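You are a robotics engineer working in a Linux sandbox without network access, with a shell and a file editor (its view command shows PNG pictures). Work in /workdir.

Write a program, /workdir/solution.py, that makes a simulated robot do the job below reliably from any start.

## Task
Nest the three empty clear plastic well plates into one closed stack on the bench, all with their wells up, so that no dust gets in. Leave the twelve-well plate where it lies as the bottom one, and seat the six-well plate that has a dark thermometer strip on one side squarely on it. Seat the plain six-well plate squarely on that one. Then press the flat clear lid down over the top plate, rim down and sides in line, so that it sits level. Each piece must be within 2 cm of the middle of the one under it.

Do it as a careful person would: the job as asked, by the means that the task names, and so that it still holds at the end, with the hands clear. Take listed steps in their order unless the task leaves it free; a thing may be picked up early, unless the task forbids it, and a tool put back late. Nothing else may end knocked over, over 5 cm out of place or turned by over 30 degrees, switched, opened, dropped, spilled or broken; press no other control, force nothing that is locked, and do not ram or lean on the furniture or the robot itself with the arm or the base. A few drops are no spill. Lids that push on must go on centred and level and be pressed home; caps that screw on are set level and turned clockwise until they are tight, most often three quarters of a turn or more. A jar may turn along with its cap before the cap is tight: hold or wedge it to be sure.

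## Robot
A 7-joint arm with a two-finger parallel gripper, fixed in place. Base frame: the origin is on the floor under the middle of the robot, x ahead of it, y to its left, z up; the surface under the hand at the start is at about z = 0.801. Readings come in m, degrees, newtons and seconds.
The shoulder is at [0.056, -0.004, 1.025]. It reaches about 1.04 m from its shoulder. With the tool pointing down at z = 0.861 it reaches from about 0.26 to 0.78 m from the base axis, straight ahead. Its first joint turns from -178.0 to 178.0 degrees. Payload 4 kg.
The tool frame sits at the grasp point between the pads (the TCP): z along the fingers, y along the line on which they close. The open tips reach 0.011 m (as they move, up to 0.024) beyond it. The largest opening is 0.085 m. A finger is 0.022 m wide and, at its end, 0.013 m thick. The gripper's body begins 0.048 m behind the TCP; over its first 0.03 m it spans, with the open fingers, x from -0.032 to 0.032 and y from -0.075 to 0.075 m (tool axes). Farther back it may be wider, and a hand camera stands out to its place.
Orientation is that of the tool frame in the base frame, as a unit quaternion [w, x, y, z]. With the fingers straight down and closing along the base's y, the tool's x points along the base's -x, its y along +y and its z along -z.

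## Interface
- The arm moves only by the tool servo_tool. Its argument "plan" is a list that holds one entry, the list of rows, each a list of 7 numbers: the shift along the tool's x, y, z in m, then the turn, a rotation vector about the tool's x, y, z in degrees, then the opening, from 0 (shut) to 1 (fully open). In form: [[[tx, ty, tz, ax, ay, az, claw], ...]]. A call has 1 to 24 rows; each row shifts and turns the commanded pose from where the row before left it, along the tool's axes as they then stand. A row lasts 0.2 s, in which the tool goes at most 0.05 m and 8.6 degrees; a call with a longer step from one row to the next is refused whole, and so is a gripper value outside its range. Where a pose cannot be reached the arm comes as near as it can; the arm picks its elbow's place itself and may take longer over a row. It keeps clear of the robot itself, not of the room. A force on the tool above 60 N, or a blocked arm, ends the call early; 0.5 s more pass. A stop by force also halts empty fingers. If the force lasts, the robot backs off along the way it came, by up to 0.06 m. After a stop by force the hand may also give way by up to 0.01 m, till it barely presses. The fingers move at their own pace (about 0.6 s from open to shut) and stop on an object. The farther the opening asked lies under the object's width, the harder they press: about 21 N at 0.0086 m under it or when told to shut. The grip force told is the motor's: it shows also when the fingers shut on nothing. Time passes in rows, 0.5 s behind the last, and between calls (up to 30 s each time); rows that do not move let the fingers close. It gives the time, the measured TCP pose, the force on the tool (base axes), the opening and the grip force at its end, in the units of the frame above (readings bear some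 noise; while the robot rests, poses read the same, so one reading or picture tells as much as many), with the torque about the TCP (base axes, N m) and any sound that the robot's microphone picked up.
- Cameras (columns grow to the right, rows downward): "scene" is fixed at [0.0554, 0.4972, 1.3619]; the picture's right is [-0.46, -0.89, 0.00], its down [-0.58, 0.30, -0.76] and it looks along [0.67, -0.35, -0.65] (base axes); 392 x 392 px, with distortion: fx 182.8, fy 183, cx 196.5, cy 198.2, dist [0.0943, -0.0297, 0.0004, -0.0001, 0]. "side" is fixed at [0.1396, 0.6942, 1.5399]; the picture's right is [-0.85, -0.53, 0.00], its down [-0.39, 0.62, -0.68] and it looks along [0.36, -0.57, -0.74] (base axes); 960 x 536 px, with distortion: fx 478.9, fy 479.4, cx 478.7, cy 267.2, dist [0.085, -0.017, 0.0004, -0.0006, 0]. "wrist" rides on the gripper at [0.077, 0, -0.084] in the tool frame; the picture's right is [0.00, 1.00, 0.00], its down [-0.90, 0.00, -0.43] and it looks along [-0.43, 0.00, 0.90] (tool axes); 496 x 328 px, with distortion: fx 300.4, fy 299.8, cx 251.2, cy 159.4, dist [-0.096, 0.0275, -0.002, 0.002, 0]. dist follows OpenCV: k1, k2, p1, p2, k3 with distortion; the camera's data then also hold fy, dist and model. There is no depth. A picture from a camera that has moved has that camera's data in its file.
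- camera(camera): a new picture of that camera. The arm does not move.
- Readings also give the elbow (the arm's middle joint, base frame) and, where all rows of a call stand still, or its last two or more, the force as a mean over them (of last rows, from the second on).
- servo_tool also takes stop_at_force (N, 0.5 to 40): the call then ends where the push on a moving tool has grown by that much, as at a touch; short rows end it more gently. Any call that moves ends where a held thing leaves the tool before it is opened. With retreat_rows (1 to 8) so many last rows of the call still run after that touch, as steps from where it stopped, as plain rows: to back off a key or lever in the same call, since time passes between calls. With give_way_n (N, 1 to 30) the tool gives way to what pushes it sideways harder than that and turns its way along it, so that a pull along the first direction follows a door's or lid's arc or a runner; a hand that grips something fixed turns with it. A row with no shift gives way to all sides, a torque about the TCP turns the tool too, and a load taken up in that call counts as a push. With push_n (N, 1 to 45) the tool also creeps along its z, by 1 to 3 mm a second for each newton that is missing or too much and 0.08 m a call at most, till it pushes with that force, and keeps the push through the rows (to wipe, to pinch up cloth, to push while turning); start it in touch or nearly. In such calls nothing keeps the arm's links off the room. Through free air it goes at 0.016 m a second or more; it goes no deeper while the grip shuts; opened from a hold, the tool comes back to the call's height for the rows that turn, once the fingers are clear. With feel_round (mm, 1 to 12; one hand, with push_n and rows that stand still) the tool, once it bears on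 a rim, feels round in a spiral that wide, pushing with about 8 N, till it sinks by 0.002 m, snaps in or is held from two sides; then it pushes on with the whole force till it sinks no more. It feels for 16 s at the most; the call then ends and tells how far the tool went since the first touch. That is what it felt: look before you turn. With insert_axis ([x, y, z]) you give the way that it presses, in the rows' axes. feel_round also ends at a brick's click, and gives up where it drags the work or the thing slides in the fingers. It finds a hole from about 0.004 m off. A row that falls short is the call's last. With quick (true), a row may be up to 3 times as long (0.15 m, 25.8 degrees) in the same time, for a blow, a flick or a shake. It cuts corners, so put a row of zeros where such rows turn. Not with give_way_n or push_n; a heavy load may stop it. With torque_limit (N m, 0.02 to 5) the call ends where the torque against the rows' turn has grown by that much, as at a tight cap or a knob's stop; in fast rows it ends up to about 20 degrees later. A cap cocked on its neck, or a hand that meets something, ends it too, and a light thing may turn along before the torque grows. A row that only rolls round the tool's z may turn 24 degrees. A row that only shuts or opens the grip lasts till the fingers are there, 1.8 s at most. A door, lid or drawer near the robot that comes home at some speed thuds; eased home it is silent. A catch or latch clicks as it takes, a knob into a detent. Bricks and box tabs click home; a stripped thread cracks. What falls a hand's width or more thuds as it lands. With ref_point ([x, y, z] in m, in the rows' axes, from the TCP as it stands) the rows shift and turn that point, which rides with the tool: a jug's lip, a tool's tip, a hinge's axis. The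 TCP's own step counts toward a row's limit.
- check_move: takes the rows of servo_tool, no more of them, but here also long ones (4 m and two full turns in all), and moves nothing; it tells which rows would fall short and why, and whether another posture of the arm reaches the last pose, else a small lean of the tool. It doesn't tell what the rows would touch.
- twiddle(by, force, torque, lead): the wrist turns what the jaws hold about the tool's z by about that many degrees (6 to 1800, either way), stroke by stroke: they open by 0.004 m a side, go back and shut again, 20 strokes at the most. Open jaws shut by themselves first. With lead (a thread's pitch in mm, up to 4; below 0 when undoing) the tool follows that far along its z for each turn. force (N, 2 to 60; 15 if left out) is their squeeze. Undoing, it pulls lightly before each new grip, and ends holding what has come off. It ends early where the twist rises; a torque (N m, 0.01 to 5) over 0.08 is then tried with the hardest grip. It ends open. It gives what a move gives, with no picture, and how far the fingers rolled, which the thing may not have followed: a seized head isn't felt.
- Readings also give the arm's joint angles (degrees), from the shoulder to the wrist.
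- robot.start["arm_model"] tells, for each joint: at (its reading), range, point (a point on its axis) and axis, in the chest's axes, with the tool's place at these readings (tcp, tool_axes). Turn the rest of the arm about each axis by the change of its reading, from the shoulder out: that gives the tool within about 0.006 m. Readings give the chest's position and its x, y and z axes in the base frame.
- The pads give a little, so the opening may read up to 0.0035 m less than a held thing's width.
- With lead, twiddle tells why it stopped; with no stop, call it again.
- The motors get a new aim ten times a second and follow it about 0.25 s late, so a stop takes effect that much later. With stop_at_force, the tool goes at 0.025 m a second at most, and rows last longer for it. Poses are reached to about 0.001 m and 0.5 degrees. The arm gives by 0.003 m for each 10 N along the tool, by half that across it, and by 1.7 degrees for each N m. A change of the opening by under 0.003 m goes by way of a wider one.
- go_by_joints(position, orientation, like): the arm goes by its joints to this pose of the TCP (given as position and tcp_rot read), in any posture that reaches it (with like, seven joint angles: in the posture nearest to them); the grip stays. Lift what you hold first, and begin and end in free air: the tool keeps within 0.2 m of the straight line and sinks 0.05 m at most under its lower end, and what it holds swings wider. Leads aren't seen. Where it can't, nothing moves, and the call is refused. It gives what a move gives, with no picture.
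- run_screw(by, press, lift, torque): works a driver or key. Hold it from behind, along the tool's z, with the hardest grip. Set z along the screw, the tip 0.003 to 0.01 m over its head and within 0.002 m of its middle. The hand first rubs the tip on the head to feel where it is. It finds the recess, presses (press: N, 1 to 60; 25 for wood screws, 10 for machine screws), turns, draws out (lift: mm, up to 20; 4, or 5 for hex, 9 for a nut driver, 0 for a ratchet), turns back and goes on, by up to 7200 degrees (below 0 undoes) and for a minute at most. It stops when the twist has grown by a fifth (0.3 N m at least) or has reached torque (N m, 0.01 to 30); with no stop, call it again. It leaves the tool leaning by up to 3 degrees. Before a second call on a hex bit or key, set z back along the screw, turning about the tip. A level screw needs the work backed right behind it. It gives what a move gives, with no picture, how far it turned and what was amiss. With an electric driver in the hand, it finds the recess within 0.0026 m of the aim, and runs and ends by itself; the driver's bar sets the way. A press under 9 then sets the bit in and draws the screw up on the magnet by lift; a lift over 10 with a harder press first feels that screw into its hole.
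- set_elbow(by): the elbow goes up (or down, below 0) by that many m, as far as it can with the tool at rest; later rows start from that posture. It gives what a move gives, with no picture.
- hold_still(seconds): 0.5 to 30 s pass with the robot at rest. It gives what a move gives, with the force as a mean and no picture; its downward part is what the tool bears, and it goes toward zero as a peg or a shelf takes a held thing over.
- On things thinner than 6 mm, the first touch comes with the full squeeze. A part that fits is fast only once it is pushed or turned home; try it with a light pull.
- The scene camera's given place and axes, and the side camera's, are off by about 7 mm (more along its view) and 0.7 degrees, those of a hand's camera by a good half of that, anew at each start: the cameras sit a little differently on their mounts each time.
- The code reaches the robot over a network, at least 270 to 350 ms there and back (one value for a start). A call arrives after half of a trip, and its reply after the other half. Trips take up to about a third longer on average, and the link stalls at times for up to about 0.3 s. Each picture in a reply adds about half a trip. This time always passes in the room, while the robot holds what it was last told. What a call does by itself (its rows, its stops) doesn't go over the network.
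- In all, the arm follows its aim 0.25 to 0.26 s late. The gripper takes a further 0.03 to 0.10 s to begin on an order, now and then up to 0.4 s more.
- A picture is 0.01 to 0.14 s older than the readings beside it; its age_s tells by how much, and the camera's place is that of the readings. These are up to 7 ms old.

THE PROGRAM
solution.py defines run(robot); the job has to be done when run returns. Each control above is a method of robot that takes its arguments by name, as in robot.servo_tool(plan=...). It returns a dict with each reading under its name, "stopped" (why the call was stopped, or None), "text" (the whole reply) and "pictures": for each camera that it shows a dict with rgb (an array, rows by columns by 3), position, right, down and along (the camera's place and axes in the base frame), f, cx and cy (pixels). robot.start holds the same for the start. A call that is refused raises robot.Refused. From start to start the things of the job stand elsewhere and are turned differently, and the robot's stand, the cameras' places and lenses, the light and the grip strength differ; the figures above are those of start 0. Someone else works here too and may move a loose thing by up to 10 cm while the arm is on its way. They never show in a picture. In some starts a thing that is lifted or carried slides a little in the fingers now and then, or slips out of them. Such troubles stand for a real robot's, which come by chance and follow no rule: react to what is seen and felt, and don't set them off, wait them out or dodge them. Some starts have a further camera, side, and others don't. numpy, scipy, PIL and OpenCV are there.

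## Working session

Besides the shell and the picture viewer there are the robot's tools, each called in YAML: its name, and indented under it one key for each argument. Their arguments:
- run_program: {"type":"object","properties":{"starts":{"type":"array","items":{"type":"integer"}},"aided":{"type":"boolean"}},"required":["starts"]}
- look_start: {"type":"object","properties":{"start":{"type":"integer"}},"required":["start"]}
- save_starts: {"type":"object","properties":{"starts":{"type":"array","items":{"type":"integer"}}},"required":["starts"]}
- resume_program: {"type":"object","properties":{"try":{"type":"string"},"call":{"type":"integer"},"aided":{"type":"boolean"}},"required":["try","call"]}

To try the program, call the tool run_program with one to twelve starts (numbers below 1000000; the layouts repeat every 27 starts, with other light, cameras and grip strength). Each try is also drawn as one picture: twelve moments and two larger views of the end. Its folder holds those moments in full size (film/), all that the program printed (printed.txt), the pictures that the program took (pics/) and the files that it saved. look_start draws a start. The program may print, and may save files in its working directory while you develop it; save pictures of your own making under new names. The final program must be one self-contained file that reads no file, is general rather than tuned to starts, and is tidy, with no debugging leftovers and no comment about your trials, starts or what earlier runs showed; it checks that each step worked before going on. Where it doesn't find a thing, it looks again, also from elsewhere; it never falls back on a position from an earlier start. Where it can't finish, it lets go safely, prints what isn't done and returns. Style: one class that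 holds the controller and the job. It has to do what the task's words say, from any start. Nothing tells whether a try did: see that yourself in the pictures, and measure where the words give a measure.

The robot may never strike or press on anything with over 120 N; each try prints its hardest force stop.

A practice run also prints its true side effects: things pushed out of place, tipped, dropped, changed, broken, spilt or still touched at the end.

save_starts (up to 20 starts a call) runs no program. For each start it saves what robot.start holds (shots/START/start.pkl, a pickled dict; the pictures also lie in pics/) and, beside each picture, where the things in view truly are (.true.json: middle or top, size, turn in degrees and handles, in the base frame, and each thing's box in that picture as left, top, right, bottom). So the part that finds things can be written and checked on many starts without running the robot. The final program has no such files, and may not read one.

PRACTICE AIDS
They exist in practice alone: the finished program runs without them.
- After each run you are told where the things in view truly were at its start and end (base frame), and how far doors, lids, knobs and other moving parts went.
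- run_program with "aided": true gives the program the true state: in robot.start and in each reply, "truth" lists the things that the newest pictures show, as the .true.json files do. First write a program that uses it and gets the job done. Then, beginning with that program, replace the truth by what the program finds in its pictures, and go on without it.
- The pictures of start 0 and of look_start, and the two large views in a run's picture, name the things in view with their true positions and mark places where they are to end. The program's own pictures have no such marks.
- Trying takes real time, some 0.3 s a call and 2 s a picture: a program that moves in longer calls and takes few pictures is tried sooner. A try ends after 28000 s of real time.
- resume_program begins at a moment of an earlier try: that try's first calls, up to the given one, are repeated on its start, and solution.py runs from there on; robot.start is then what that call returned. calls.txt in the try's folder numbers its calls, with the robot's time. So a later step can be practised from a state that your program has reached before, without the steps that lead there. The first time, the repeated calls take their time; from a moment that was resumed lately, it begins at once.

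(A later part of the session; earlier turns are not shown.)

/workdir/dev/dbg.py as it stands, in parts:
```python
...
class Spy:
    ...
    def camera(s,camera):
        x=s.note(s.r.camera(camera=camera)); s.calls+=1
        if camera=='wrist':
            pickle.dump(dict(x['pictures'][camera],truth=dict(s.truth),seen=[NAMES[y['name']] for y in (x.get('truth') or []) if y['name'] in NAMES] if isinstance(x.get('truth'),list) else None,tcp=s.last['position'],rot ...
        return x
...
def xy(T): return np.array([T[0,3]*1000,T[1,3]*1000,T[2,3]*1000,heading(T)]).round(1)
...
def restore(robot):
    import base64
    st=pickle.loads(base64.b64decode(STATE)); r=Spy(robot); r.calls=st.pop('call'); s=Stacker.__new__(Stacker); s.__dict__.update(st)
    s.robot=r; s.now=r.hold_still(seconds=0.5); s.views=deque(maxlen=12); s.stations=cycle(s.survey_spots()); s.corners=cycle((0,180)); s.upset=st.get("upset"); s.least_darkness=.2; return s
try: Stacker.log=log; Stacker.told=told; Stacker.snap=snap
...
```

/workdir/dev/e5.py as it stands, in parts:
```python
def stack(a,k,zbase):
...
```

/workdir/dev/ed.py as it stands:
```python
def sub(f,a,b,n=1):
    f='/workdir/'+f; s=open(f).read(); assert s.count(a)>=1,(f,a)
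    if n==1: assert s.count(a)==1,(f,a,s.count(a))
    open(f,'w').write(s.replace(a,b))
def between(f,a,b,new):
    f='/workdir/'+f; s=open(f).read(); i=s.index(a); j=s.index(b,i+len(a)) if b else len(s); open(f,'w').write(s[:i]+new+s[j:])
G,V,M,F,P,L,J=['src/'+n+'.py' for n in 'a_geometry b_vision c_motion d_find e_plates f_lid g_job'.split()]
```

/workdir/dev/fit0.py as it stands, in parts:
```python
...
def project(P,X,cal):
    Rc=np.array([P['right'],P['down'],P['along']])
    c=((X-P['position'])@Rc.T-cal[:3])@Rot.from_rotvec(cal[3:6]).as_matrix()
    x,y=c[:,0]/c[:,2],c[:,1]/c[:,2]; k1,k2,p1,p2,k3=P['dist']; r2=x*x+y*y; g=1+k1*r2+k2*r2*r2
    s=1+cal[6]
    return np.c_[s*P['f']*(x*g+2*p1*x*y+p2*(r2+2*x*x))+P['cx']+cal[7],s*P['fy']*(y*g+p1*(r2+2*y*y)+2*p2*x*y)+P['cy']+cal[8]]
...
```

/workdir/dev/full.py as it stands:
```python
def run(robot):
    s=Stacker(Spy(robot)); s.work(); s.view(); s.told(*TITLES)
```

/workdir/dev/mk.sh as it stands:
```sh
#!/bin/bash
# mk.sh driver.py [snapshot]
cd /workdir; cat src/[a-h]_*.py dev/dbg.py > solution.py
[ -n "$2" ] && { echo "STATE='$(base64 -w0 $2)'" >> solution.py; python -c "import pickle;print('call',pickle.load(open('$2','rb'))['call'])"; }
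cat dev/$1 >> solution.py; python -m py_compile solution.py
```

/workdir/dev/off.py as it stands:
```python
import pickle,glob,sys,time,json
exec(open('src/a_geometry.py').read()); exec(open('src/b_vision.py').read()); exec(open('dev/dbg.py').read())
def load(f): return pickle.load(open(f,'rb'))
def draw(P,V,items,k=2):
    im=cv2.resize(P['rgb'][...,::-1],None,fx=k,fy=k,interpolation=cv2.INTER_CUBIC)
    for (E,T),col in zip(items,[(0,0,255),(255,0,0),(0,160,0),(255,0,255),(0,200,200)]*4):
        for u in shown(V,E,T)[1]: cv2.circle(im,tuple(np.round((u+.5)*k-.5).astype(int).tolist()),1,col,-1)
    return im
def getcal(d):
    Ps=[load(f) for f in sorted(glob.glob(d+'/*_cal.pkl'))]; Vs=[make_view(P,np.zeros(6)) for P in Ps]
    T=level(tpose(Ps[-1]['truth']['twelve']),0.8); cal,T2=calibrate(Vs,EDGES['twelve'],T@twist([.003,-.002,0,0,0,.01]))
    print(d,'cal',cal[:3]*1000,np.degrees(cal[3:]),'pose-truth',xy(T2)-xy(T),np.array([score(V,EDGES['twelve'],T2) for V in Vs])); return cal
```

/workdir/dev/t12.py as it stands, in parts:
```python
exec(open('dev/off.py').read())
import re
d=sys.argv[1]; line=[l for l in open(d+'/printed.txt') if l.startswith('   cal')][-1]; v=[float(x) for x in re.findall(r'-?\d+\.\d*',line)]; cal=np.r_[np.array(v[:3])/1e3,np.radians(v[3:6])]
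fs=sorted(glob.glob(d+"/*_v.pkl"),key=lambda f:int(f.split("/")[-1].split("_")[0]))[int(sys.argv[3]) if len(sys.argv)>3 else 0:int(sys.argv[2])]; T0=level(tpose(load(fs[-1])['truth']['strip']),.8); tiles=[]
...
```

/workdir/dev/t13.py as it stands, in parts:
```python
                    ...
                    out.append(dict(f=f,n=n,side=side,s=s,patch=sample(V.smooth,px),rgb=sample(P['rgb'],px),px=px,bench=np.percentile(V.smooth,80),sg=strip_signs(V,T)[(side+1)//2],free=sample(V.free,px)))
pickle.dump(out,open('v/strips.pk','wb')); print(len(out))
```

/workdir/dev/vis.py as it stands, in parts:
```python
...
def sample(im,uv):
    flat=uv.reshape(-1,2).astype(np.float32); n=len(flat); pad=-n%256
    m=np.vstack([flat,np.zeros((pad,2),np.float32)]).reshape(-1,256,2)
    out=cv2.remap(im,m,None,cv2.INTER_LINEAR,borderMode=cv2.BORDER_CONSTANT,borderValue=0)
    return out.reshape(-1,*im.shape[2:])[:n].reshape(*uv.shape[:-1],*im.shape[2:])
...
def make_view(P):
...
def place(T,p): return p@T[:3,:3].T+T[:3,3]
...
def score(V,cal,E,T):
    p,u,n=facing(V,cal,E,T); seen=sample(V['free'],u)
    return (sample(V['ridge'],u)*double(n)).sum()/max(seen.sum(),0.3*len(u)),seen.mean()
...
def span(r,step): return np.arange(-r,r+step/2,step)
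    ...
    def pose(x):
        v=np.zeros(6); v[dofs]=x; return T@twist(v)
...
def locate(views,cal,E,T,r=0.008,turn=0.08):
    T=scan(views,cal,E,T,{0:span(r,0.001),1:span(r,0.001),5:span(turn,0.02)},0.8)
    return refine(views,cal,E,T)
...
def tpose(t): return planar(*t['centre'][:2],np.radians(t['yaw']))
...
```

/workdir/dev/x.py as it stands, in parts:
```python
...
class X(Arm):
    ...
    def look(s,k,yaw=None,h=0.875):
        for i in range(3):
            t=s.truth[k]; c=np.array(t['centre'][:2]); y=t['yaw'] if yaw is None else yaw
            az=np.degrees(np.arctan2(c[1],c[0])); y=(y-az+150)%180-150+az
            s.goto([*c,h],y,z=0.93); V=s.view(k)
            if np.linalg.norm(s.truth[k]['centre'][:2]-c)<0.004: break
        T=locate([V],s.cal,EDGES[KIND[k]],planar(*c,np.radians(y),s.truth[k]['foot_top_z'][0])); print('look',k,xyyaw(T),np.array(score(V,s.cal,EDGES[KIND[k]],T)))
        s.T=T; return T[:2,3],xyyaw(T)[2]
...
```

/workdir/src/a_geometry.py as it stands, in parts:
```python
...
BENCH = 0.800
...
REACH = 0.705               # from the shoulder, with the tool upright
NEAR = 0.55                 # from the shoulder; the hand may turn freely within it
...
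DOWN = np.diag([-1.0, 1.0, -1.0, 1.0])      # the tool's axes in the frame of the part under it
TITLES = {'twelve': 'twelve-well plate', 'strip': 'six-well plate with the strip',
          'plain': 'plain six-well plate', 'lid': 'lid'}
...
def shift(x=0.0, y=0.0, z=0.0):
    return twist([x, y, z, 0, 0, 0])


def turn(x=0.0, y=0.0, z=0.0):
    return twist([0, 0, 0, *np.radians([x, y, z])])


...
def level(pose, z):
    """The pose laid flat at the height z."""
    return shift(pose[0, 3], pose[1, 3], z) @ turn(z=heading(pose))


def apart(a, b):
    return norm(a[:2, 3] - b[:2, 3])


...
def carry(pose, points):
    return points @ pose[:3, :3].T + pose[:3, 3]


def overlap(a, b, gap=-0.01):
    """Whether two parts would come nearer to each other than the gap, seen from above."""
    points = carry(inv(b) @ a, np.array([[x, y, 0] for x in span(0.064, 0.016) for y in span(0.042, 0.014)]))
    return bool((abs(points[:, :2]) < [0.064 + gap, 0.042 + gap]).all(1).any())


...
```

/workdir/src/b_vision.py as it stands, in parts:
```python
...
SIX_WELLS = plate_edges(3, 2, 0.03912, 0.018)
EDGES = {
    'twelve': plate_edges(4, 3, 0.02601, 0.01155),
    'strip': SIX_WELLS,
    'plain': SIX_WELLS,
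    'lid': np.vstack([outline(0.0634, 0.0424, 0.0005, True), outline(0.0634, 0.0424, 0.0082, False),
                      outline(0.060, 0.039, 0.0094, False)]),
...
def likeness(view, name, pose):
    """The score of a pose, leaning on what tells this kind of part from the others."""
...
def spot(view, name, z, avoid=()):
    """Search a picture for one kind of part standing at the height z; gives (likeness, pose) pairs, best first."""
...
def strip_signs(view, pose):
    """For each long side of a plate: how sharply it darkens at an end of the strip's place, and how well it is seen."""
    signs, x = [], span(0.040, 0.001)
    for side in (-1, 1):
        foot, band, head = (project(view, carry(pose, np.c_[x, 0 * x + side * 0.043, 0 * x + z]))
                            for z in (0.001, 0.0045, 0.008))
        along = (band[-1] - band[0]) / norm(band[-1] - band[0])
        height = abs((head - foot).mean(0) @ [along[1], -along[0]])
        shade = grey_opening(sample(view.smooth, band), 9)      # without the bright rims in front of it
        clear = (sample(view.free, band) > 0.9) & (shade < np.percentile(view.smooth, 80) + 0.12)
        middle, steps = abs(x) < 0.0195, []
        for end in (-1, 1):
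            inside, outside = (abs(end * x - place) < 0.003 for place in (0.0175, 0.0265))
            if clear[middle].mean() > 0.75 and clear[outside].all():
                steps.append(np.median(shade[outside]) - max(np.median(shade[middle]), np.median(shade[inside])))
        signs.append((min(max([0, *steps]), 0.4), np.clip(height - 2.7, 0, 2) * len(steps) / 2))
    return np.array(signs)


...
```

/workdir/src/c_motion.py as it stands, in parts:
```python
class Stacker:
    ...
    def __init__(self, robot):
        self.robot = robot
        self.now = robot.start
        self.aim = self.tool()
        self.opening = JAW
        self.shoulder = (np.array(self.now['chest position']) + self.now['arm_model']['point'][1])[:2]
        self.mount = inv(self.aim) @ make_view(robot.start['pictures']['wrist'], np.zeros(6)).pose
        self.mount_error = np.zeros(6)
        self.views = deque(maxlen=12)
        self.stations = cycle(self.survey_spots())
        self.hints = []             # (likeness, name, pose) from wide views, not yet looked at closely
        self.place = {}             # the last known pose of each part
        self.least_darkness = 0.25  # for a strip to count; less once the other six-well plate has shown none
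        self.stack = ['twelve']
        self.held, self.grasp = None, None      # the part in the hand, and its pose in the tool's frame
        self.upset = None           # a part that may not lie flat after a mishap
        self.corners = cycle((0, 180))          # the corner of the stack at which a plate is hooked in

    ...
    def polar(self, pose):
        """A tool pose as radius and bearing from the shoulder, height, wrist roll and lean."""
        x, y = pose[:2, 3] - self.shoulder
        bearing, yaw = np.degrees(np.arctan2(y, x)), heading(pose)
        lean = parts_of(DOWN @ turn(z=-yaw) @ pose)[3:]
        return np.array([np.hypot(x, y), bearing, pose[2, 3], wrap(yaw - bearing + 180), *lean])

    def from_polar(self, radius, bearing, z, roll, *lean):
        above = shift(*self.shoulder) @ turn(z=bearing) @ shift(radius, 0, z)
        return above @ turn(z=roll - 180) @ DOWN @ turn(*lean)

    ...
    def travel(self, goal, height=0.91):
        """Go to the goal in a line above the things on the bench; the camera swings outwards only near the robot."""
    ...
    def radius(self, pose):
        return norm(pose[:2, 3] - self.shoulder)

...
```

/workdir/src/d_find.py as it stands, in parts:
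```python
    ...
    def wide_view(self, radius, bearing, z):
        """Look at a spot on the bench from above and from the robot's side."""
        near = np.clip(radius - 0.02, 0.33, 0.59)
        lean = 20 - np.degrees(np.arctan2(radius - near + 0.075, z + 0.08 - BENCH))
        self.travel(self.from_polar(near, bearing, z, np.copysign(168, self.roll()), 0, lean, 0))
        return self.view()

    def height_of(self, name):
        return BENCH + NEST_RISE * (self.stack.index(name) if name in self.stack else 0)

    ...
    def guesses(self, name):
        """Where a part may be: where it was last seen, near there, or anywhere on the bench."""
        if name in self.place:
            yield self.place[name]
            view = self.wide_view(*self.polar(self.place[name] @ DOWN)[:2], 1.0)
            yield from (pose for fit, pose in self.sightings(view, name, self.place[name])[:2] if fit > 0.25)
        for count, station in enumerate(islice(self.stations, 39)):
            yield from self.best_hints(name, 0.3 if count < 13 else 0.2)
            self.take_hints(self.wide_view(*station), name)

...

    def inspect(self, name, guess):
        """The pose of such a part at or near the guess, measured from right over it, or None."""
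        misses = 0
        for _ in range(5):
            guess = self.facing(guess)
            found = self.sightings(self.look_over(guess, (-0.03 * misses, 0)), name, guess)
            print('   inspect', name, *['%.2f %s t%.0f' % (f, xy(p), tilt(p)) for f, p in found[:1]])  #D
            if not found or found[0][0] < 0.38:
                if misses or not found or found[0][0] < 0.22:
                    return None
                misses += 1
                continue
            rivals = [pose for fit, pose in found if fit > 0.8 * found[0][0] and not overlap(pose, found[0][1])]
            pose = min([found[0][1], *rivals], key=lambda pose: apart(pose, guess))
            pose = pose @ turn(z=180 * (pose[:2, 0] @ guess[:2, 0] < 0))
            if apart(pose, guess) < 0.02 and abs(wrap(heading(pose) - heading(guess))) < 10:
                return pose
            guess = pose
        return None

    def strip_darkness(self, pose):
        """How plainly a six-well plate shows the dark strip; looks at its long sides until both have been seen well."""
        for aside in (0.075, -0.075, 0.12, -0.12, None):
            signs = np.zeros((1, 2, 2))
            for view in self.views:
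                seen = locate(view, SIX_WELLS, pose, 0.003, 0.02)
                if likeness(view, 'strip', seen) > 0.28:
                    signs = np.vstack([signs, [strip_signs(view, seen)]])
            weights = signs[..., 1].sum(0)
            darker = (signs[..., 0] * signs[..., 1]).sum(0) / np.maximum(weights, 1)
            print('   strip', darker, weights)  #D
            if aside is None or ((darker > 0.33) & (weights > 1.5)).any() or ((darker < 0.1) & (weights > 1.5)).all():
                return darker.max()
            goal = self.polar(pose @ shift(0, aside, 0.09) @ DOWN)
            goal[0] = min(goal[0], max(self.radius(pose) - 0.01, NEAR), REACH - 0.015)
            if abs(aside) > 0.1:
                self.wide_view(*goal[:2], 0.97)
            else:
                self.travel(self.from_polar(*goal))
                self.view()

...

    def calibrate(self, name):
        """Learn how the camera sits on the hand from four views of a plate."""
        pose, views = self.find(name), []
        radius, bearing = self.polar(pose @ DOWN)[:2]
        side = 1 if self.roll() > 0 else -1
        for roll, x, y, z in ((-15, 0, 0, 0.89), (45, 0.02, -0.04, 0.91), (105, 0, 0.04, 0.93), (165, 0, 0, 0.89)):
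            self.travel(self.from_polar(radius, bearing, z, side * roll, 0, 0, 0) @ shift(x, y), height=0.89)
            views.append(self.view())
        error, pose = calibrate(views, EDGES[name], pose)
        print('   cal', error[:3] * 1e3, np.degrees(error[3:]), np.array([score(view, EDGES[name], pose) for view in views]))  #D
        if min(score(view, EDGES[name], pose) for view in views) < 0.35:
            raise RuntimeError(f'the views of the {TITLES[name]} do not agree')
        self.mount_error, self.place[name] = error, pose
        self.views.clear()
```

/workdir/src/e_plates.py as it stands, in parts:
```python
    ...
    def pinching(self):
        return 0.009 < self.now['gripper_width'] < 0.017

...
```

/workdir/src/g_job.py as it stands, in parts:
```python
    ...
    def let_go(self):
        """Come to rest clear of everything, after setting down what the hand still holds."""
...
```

```bash
cd /workdir; cat > dev/t17.py <<'E'
exec(open('dev/off.py').read())
import re
out=[]
for d in sorted(glob.glob('runs/*')):
    try: line=[l for l in open(d+'/printed.txt') if l.startswith('   cal')][-1]
    except Exception: continue
    v=[float(x) for x in re.findall(r'-?\d+\.\d*',line)]; cal=np.r_[np.array(v[:3])/1e3,np.radians(v[3:6])]
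    for f in sorted(glob.glob(d+'/0[0-6]?_v.pkl')):
        P=load(f); V=None
        for n in ('strip','plain'):
            t=P['truth'].get(n)
            if not t or not P['seen'] or n not in P['seen'] or t['foot_top_z'][0]>.8015 or t['tilt']>2 or P['w']<0.08: continue
            if norm(np.array(t['centre'][:2])-P['tcp'][:2])>.3: continue
            V=V or make_view(P,cal); T=locate(V,SIX_WELLS,level(tpose(t),.8),.004,.02); s=likeness(V,'strip',T)
            if s>0.28:
                x=span(.06,.0005); z=np.arange(-.006,.0201,.0005); cam=carry(inv(T),V.pose[:3,3])
                for side in (-1,1):
                    pts=np.stack(np.broadcast_arrays(x[None],side*.043,z[:,None]),-1); px=project(V,carry(T,pts))
                    out.append(dict(f=f,n=n,side=side,s=s,cam=cam,patch=sample(V.smooth,px),px=px,bench=np.percentile(V.smooth,80),sg=strip_signs(V,T)[(side+1)//2],free=sample(V.free,px)))
pickle.dump(out,open('v/strips.pk','wb')); print(len(out))
E
time python dev/t17.py
python - <<'E'
import pickle,numpy as np
np.set_printoptions(suppress=True,precision=2,linewidth=170)
o=pickle.load(open('/workdir/v/strips.pk','rb'))
def ht(r):
    px=r['px']; a=px[21,-45]-px[21,44]; a/=np.linalg.norm(a); return abs((px[28,44:-44]-px[14,44:-44]).mean(0)@[a[1],-a[0]])*np.sign(r['cam'][1]*r['side']-.043)
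bins=[-20,-6,-4.5,-3.5,-2.7,-1.5,0,1,1.5,2,2.7,3.5,4.5,20]
for key in ([('strip',-1)],[('strip',1),('plain',1),('plain',-1)]):
    print(key)
    for a,b in zip(bins,bins[1:]):
        v=[r['sg'][0] for r in o if (r['n'],r['side']) in key and a<=ht(r)<b and r['free'][21,60:-60].min()>.9]
        if v: print('  ',a,b,len(v),np.percentile(v,[0,5,25,50,75,95,100]))
E
```

```text
1042
[('strip', -1)]
   -20 -6 19 [0.   0.26 0.4  0.4  0.4  0.4  0.4 ]
   -6 -4.5 6 [0.32 0.32 0.33 0.37 0.4  0.4  0.4 ]
   -4.5 -3.5 15 [0.   0.18 0.4  0.4  0.4  0.4  0.4 ]
   -3.5 -2.7 56 [0.   0.   0.17 0.29 0.38 0.4  0.4 ]
   -2.7 -1.5 45 [0.   0.   0.04 0.1  0.19 0.35 0.4 ]
   -1.5 0 5 [0.   0.01 0.04 0.06 0.07 0.12 0.14]
   0 1 5 [0.12 0.13 0.19 0.3  0.34 0.37 0.37]
   1 1.5 1 [0.4 0.4 0.4 0.4 0.4 0.4 0.4]
   1.5 2 15 [0.4 0.4 0.4 0.4 0.4 0.4 0.4]
   2 2.7 20 [0.4 0.4 0.4 0.4 0.4 0.4 0.4]
   2.7 3.5 9 [0.4 0.4 0.4 0.4 0.4 0.4 0.4]
   3.5 4.5 13 [0.4 0.4 0.4 0.4 0.4 0.4 0.4]
   4.5 20 3 [0.4 0.4 0.4 0.4 0.4 0.4 0.4]
[('strip', 1), ('plain', 1), ('plain', -1)]
   -20 -6 50 [0.   0.   0.   0.01 0.03 0.13 0.19]
   -6 -4.5 27 [0.   0.   0.   0.   0.01 0.05 0.07]
   -4.5 -3.5 42 [0.   0.   0.   0.01 0.05 0.1  0.32]
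   -3.5 -2.7 197 [0.   0.   0.   0.   0.01 0.13 0.29]
   -2.7 -1.5 76 [0.   0.   0.   0.   0.01 0.07 0.37]
   -1.5 0 41 [0.   0.   0.   0.01 0.02 0.03 0.07]
   0 1 30 [0.   0.   0.   0.   0.01 0.04 0.05]
   1 1.5 14 [0.   0.   0.   0.   0.02 0.04 0.04]
   1.5 2 27 [0.   0.   0.   0.   0.02 0.04 0.05]
   2 2.7 34 [0.   0.   0.   0.   0.03 0.05 0.08]
   2.7 3.5 31 [0.   0.   0.   0.   0.01 0.04 0.06]
   3.5 4.5 13 [0.   0.   0.   0.   0.02 0.07 0.08]
   4.5 20 24 [0.   0.   0.   0.   0.   0.04 0.06]
real	0m31.329s
user	0m26.610s
sys	0m6.166s
```

```bash
cd /workdir; grep -n -A32 "== stacked strip" runs/038_start18/printed.txt | cut -c1-170 | head -50; python - <<'E'
exec(open('dev/off.py').read())
fs=sorted(glob.glob('runs/038_start18/*_v.pkl'),key=lambda f:int(f.split("/")[-1].split("_")[0]))
print([(f.split('/')[-1][:-6],round(load(f)['w'],3)) for f in fs if load(f)['w']<.03][:30])
E
```

```text
2195:== stacked strip 6197.9
2196-   inspect plain 0.76 [630.1 155.7 800.   33.3] t0
2197-   pinch 30.00
2198-   grasp 0.71 [ -0.7    0.19 -30.28   0.34   0.01  -0.1 ]
2199-   inspect strip 0.38 [487.2 104.9 818.  138.5] t0
2200-   inspect strip 0.35 [487.4 104.9 818.  138.5] t0
2201-   inspect strip 0.36 [487.4 105.  818.  138.5] t0
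2202-   inspect strip 0.35 [487.4 104.6 818.  138.5] t0
2203-   inspect strip 0.35 [487.4 104.8 818.  138.5] t0
2204-   inspect strip 0.36 [487.4 105.  818.  138.4] t0
2205-Trying again: the move was stopped: stopped in row 17: the held thing left the tool; the commanded pose is now the measured one.
2206-   at 6267.2 [ 443.4 -111.3  958.6   37.5] 0.0
2207-      TRUE strip [487 104 828] -41.0 t0 [0.818, 0.838] plain [ 451 -170   14] -124.0 t179 [0.002, 0.025] lid [686 -54 805] 168.0 t0 [0.8, 0.81]
2208-   inspect plain
2209-   inspect plain 0.34 [488.9 108.9 819.3 -41.9] t12
2210-   inspect plain 0.36 [484.2 105.3 815.1 140.4] t7
2211-Not finished, since the plain six-well plate was not found. Not on the stack: plain six-well plate, lid.
2212-      TRUE twelve [487 105 810] 139.0 t0 [0.8, 0.82] strip [487 104 828] -41.0 t0 [0.818, 0.838] plain [ 450 -170   10] -124.0 t180 [0.0, 0.02] lid [686 -54 805] 168
[('1702', 0.012), ('1703', 0.012), ('1706', 0.014), ('1707', 0.013), ('1708', 0.013), ('1709', 0.013), ('1710', 0.012), ('1711', 0.012), ('1712', 0.012), ('1713', 0.012), ('1714', 0.012), ('1715', 0.0)]
```

```bash
cd /workdir; python - <<'E'
exec(open('dev/off.py').read())
cal=np.r_[np.array([.54,1.99,-5.96])/1e3,np.radians([-.64,-.24,.09])]
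ims=[]
for i in (1703,1705,1707,1708):
    P=load('runs/038_start18/%d_v.pkl'%i); V=make_view(P,cal); T=locate(V,SIX_WELLS,shift(.4874,.1049,.818)@turn(z=138.5))
    E=SIX_WELLS
    print(i,score(V,E,T),score(V,E[E[:,2]>.02],T),likeness(V,'strip',T),[(round(f,2),xy(p)) for f,p in spot(V,'strip',.818)], score(V,EDGES['twelve'],locate(V,EDGES['twelve'],level(T,.8),.002,.02)))
    ims.append(cv2.resize(P['rgb'][...,::-1],None,fx=2,fy=2,interpolation=cv2.INTER_CUBIC))
cv2.imwrite('v/m.png',np.vstack([np.hstack(ims[:2]),np.hstack(ims[2:])]))
E
```

```text
1703 0.16171670852149148 0.028545136665135345 0.042817704997703016 [(np.float64(0.12), array([590.8, 121.1, 818. ,  33.5]))] 0.1182201200284095
1705 0.0 0.0 0.0 [(np.float64(0.12), array([598.1, 158.1, 818. , 123.5]))] 0.00011675761073998413
1707 0.3764794027076025 0.414857205290562 0.3764794027076025 [(np.float64(0.38), array([487.3, 104.9, 818. , 138.5]))] 0.22123576713586635
1708 0.3485278377183519 0.30019242042271543 0.3485278377183519 [(np.float64(0.35), array([487.4, 104.9, 818. , 138.5]))] 0.23601748223111416
```

View /workdir/v/m.png

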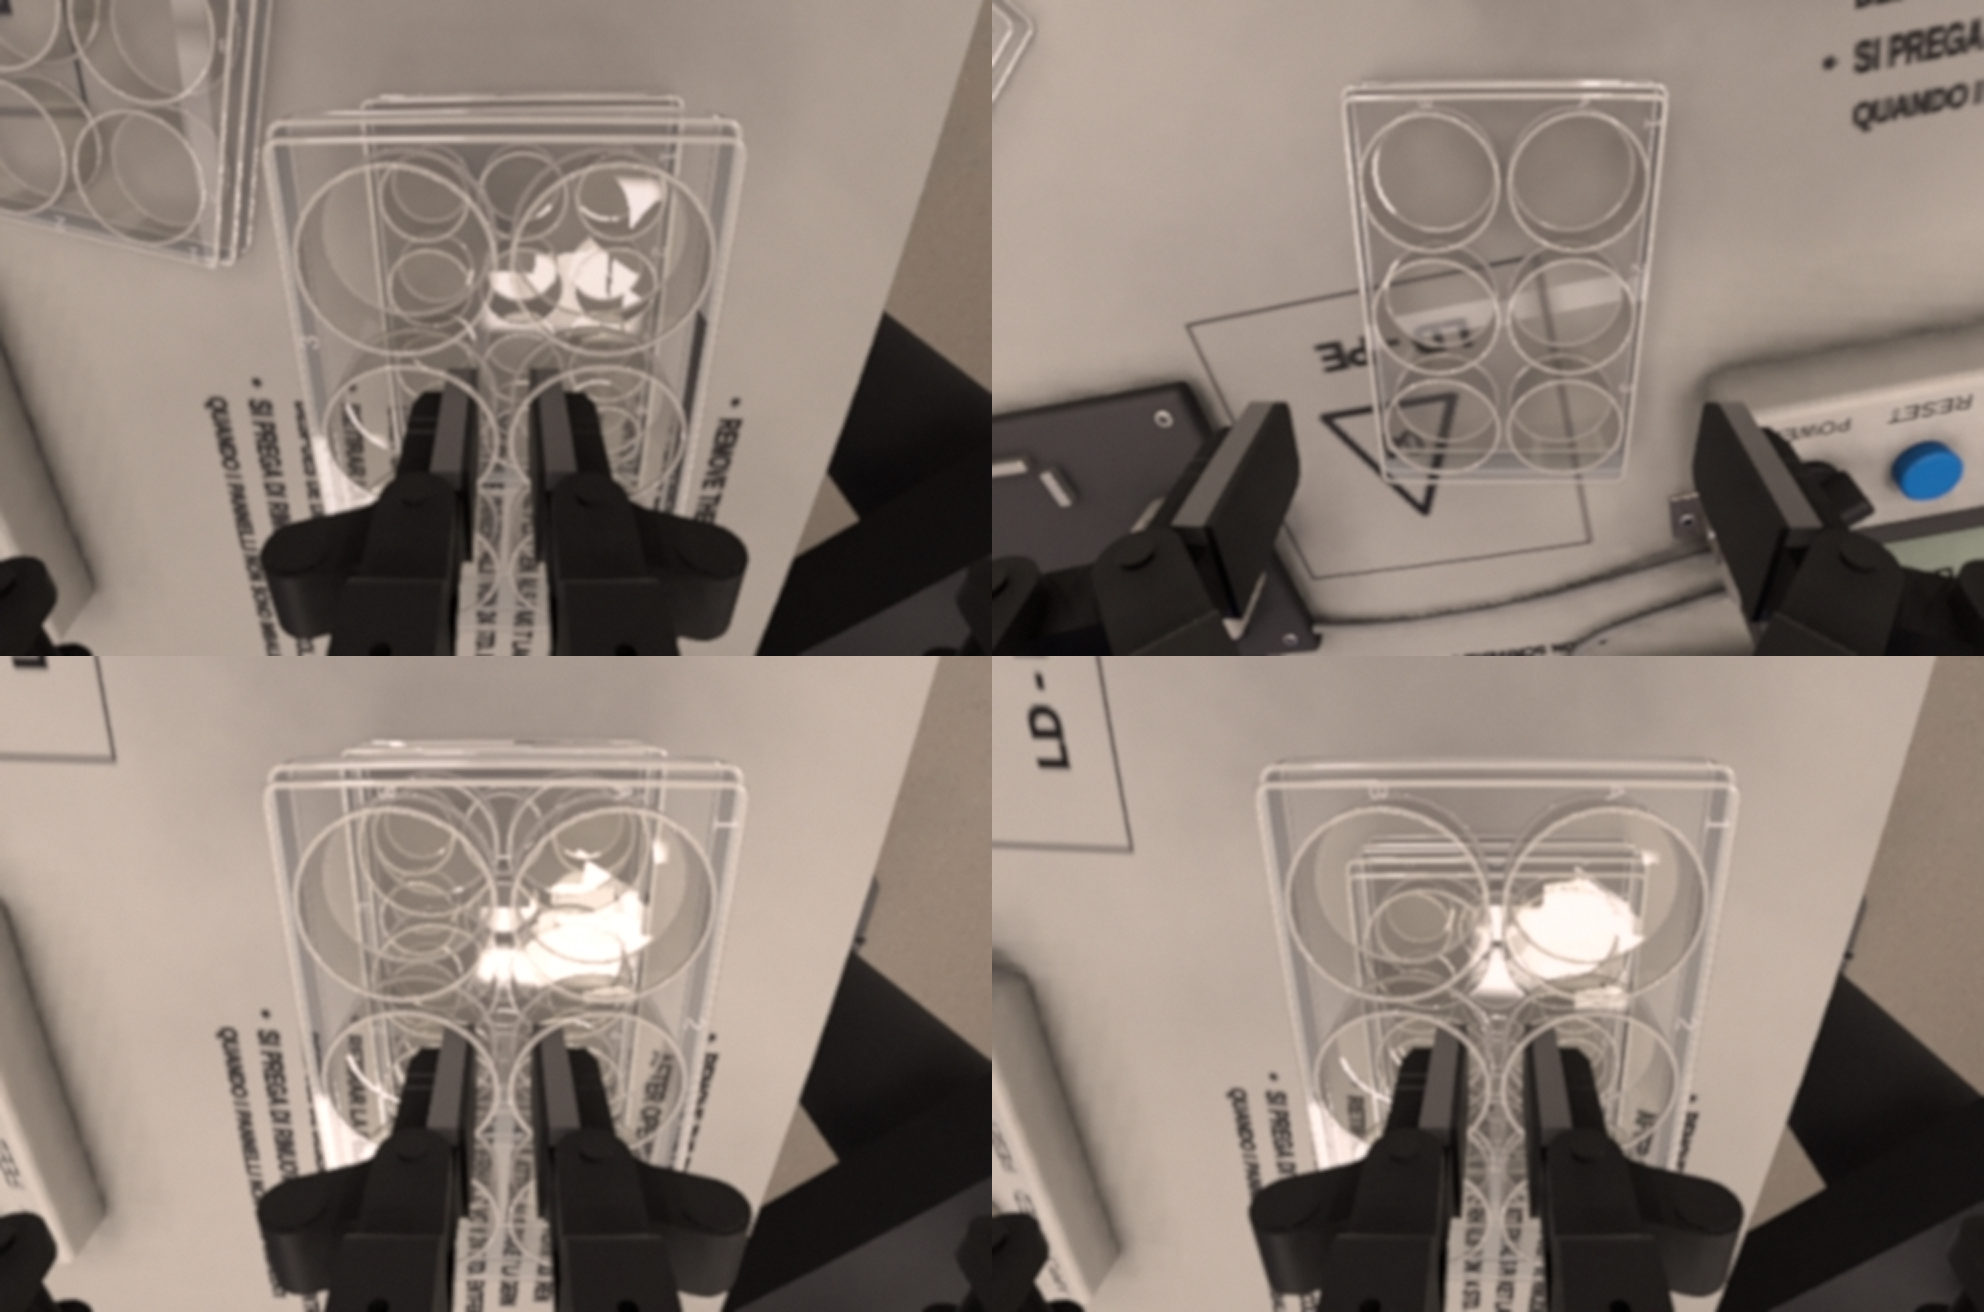

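```bash
cd /workdir; python - <<'E'
import glob,re,numpy as np
np.set_printoptions(suppress=True,precision=2,linewidth=170)
S={}
for d in sorted(glob.glob('runs/03[1-8]*')):
    if d[5:8] in('034','035'): continue
    held=False; stack=['twelve']
    for l in open(d+'/printed.txt'):
        w=l.split()
        if not w: continue
        if w[0] in('pinch','tips'): held=True
        if w[0] in('misfit','Trying') or 'rolled' in w: held=False
        if w[0]=='==': stack.append(w[2])
        if w[0]=='inspect' and len(w)>2 and not('start18' in d and w[1]=='strip' and 'strip' not in stack): S.setdefault((w[1],w[1] in stack,held),[]).append((float(w[2]),d[5:]))
        if w[0]=='grasp': S.setdefault(('grasp',len(stack)==3),[]).append((float(w[1]),d[5:]))
        if w[0]=='misfit': S.setdefault('base',[]).append((float(w[1]),d[5:])); S.setdefault('seat',[]).append((float(w[2]),d[5:]))
        if w[0]=='cal': S.setdefault('cal',[]).append((min(map(float,re.findall(r'\d\.\d*',l.split('[')[-1]))),d[5:]))
for k,v in S.items():
    a=np.array([x for x,_ in v]); print(k,len(a),np.percentile(a,[0,5,25,50,75,100]),sorted(v)[:7])
E
```

```text
('twelve', True, False) 25 [0.61 0.67 0.72 0.76 0.78 0.87] [(0.61, '038_start18'), (0.66, '038_start22'), (0.69, '032_start12'), (0.7, '033_start5'), (0.71, '032_start20'), (0.71, '038_start19'), (0.72, '033_start20')]
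cal 25 [0.46 0.48 0.59 0.65 0.69 0.74] [(0.46, '038_start26'), (0.47, '038_start22'), (0.51, '033_start5'), (0.52, '038_start18'), (0.57, '036_start16'), (0.57, '037_start16'), (0.59, '032_start20')]
('strip', False, False) 57 [0.48 0.55 0.65 0.69 0.74 0.9 ] [(0.48, '033_start20'), (0.49, '032_start20'), (0.52, '033_start5'), (0.56, '032_start20'), (0.57, '032_start20'), (0.57, '032_start20'), (0.57, '032_start20')]
('grasp', False) 132 [0.56 0.61 0.67 0.72 0.77 0.88] [(0.56, '037_start16'), (0.56, '038_start26'), (0.57, '037_start16'), (0.59, '037_start16'), (0.6, '036_start16'), (0.6, '037_start16'), (0.6, '038_start22')]
('twelve', True, True) 31 [0.45 0.48 0.55 0.57 0.59 0.63] [(0.45, '038_start18'), (0.47, '038_start26'), (0.49, '038_start22'), (0.53, '033_start4'), (0.53, '038_start19'), (0.54, '033_start2'), (0.54, '036_start16')]
base 50 [0.32 0.37 0.42 0.46 0.53 0.64] [(0.32, '038_start26'), (0.33, '038_start22'), (0.37, '032_start7'), (0.37, '033_start5'), (0.39, '033_start20'), (0.4, '032_start12'), (0.4, '033_start5')]
seat 50 [0.55 0.6  0.64 0.69 0.72 0.81] [(0.55, '038_start18'), (0.57, '038_start22'), (0.59, '033_start5'), (0.61, '033_start5'), (0.62, '033_start5'), (0.62, '038_start26'), (0.62, '038_start26')]
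('plain', False, False) 32 [0.34 0.44 0.65 0.73 0.8  0.88] [(0.34, '038_start18'), (0.36, '038_start18'), (0.5, '038_start26'), (0.57, '033_start20'), (0.6, '033_start5'), (0.61, '038_start22'), (0.63, '036_start13')]
('strip', True, True) 32 [0.35 0.35 0.44 0.52 0.56 0.61] [(0.35, '038_start18'), (0.35, '038_start18'), (0.35, '038_start18'), (0.36, '038_start18'), (0.36, '038_start18'), (0.38, '038_start18'), (0.41, '033_start5')]
('lid', False, False) 31 [0.52 0.62 0.7  0.76 0.82 0.92] [(0.52, '038_start26'), (0.6, '033_start20'), (0.64, '038_start22'), (0.65, '032_start7'), (0.65, '037_start16'), (0.66, '033_start20'), (0.68, '038_start26')]
('plain', True, True) 22 [0.43 0.5  0.56 0.62 0.65 0.67] [(0.43, '038_start22'), (0.5, '038_start26'), (0.52, '032_start7'), (0.55, '033_start2'), (0.56, '032_start12'), (0.56, '033_start20'), (0.56, '036_start10')]
('grasp', True) 25 [0.5  0.51 0.53 0.59 0.62 0.76] [(0.5, '032_start12'), (0.51, '036_start16'), (0.52, '038_start19'), (0.52, '038_start22'), (0.53, '032_start21'), (0.53, '036_start16'), (0.53, '038_start23')]
('plain', True, False) 49 [0.45 0.48 0.54 0.58 0.62 0.7 ] [(0.45, '038_start22'), (0.47, '038_start26'), (0.48, '036_start16'), (0.48, '036_start17'), (0.5, '032_start12'), (0.5, '033_start20'), (0.51, '032_start7')]
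('strip', False, True) 1 [0.52 0.52 0.52 0.52 0.52 0.52] [(0.52, '037_start16')]
('plain', False, True) 65 [0.41 0.42 0.48 0.51 0.54 0.62] [(0.41, '037_start16'), (0.41, '037_start16'), (0.41, '037_start16'), (0.42, '037_start16'), (0.42, '037_start16'), (0.45, '037_start16'), (0.46, '037_start16')]
```

```bash
cd /workdir; cp -r src src_bak4; python - <<'E'
exec(open('dev/ed.py').read())
sub(V,"""    signs, x = [], span(0.040, 0.001)
""","""    signs, x, camera = [], span(0.040, 0.001), carry(inv(pose), view.pose[:3, 3])
""")
sub(V,"""        signs.append((min(max([0, *steps]), 0.4), np.clip(height - 2.7, 0, 2) * len(steps) / 2))
""","""        facing = side * camera[1] > 0.043                       # through the plate, the strip is much fainter
        sight = np.clip(3 * (height - 0.7), 0, 4) if facing else np.clip(0.4 * (height - 3.2), 0, 0.8)
        signs.append((min(max([0, *steps]), 0.4), sight * len(steps) / 2))
""")
between(F,"    def strip_darkness(","    def calibrate(",'''    def strip_darkness(self, pose):
        """How plainly a six-well plate shows the strip: 0.4 for certain, about 0.15 with a side unseen, else less."""
        signs, views = np.array([[[0.15, 0.3]] * 2]), list(self.views)
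        for aside in (0.08, 0.08, 0.115, 0.115, None):
            for view in views:
                seen = locate(view, SIX_WELLS, pose, 0.003, 0.02)
                if likeness(view, 'strip', seen) > 0.28:
                    signs = np.vstack([signs, [strip_signs(view, seen)]])
            weights = signs[..., 1].sum(0)
            darker = (signs[..., 0] * signs[..., 1]).sum(0) / weights
            print('   strip', darker, weights)  #D
            if aside is None or darker.max() > 0.3 or (darker.max() < 0.1 and weights.min() > 1.7):
                return darker.max()
            side = 2 * np.argmin(weights) - 1
''')
E
sed -n 95,130p src/d_find.py
```

```text
            found = self.sightings(self.look_over(guess, (-0.03 * misses, 0)), name, guess)
            print('   inspect', name, *['%.2f %s t%.0f' % (f, xy(p), tilt(p)) for f, p in found[:1]])  #D
            if not found or found[0][0] < 0.38:
                if misses or not found or found[0][0] < 0.22:
                    return None
                misses += 1
                continue
            rivals = [pose for fit, pose in found if fit > 0.8 * found[0][0] and not overlap(pose, found[0][1])]
            pose = min([found[0][1], *rivals], key=lambda pose: apart(pose, guess))
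            pose = pose @ turn(z=180 * (pose[:2, 0] @ guess[:2, 0] < 0))
            if apart(pose, guess) < 0.02 and abs(wrap(heading(pose) - heading(guess))) < 10:
                return pose
            guess = pose
        return None

    def strip_darkness(self, pose):
        """How plainly a six-well plate shows the strip: 0.4 for certain, about 0.15 with a side unseen, else less."""
        signs, views = np.array([[[0.15, 0.3]] * 2]), list(self.views)
        for aside in (0.08, 0.08, 0.115, 0.115, None):
            for view in views:
                seen = locate(view, SIX_WELLS, pose, 0.003, 0.02)
                if likeness(view, 'strip', seen) > 0.28:
                    signs = np.vstack([signs, [strip_signs(view, seen)]])
            weights = signs[..., 1].sum(0)
            darker = (signs[..., 0] * signs[..., 1]).sum(0) / weights
            print('   strip', darker, weights)  #D
            if aside is None or darker.max() > 0.3 or (darker.max() < 0.1 and weights.min() > 1.7):
                return darker.max()
            side = 2 * np.argmin(weights) - 1
    def calibrate(self, name):
        """Learn how the camera sits on the hand from four views of a plate."""
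        pose, views = self.find(name), []
        radius, bearing = self.polar(pose @ DOWN)[:2]
        side = 1 if self.roll() > 0 else -1
        for roll, x, y, z in ((-15, 0, 0, 0.89), (45, 0.02, -0.04, 0.91), (105, 0, 0.04, 0.93), (165, 0, 0, 0.89)):
            self.travel(self.from_polar(radius, bearing, z, side * roll, 0, 0, 0) @ shift(x, y), height=0.89)
```

```bash
cd /workdir; python - <<'E'
exec(open('dev/ed.py').read())
between(F,"    def strip_darkness(","    def calibrate(",'''    def strip_darkness(self, pose):
        """How plainly a six-well plate shows the strip on a long side: up to 0.4, and 0.15 with a side unseen."""
        def signs_in(view):
            seen = locate(view, SIX_WELLS, pose, 0.003, 0.02)
            return strip_signs(view, seen) * [1, likeness(view, 'strip', seen) > 0.28]

        signs = np.array([[[0.15, 0.3]] * 2, *map(signs_in, self.views)])
        for aside in (0.08, -0.08, 0.12, -0.12):
            darkness, sight = np.average(signs[..., 0], 0, signs[..., 1], returned=True)
            print('   strip', darkness, sight)  #D
            if darkness.max() > 0.3 or (darkness[int(aside > 0)] < 0.1 and sight[int(aside > 0)] > 2):
                continue
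            goal = self.polar(pose @ shift(0, aside, 0.09) @ DOWN)
            goal[0] = min(goal[0], max(self.radius(pose) - 0.01, NEAR), REACH - 0.015)
            if abs(aside) > 0.1:
                self.wide_view(*goal[:2], 0.97)
            else:
                self.travel(self.from_polar(*goal))
                self.view()
            signs = np.vstack([signs, [signs_in(self.views[-1])]])
        return np.average(signs[..., 0], 0, signs[..., 1]).max()

    def bears_strip(self, pose):
        """Whether a six-well plate is the one with the strip; if not, it is noted as the plain one."""
        last_view, over = self.views[-1], self.aim
        darkness = self.strip_darkness(pose)
        if darkness > np.clip(self.plain_darkness + 0.06, 0.11, 0.25):
            if self.views[-1] is not last_view:
                self.travel(over)
                self.view()
            return True
        if 'plain' in self.place and self.plain_darkness > darkness + 0.06:
            self.hints.append((1.0, 'strip', self.place['plain']))
        self.place['plain'], self.plain_darkness = pose, darkness
        return False

    def find(self, name):
        for guess in self.guesses(name):
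            pose = self.inspect(name, guess)
            if pose is None:
                continue
            self.hints = [hint for hint in self.hints if not overlap(hint[2], pose)]
            unsure = name == 'strip' and name not in self.stack and pose[2, 3] < BENCH + 0.002
            if unsure and not self.known(name, pose) and not self.bears_strip(pose):
                continue
            self.place[name] = pose
            if name in self.stack:
                self.place.update({member: level(pose, self.height_of(member)) for member in self.stack})
            return pose
        raise LookupError(f'the {TITLES[name]} was not found')

''')
sub(F,"""            if not found or found[0][0] < 0.38:
""","""            if not found or found[0][0] < (0.27 if name in self.stack and self.known(name, found[0][1]) else 0.38):
""")
sub(F,"""    def inspect(self""","""    def known(self, name, pose):
        return name in self.place and apart(pose, self.place[name]) < 0.02

    def inspect(self""")
sub(F,"""        for count, station in enumerate(""","""        if self.held and self.pinching():
            self.let_go()
            self.find(name)
            raise RuntimeError('the plate had to be set down to look for the stack')
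        for count, station in enumerate(""")
sub(M,"""        self.least_darkness = 0.25  # for a strip to count; less once the other six-well plate has shown none
""","""        self.plain_darkness = 0.2   # how much of a strip the six-well plate taken for the plain one has shown
""")
sub('dev/dbg.py','s.least_darkness=.2','s.plain_darkness=.2')
E
dev/mk.sh full.py
```

```text
(no output)
```

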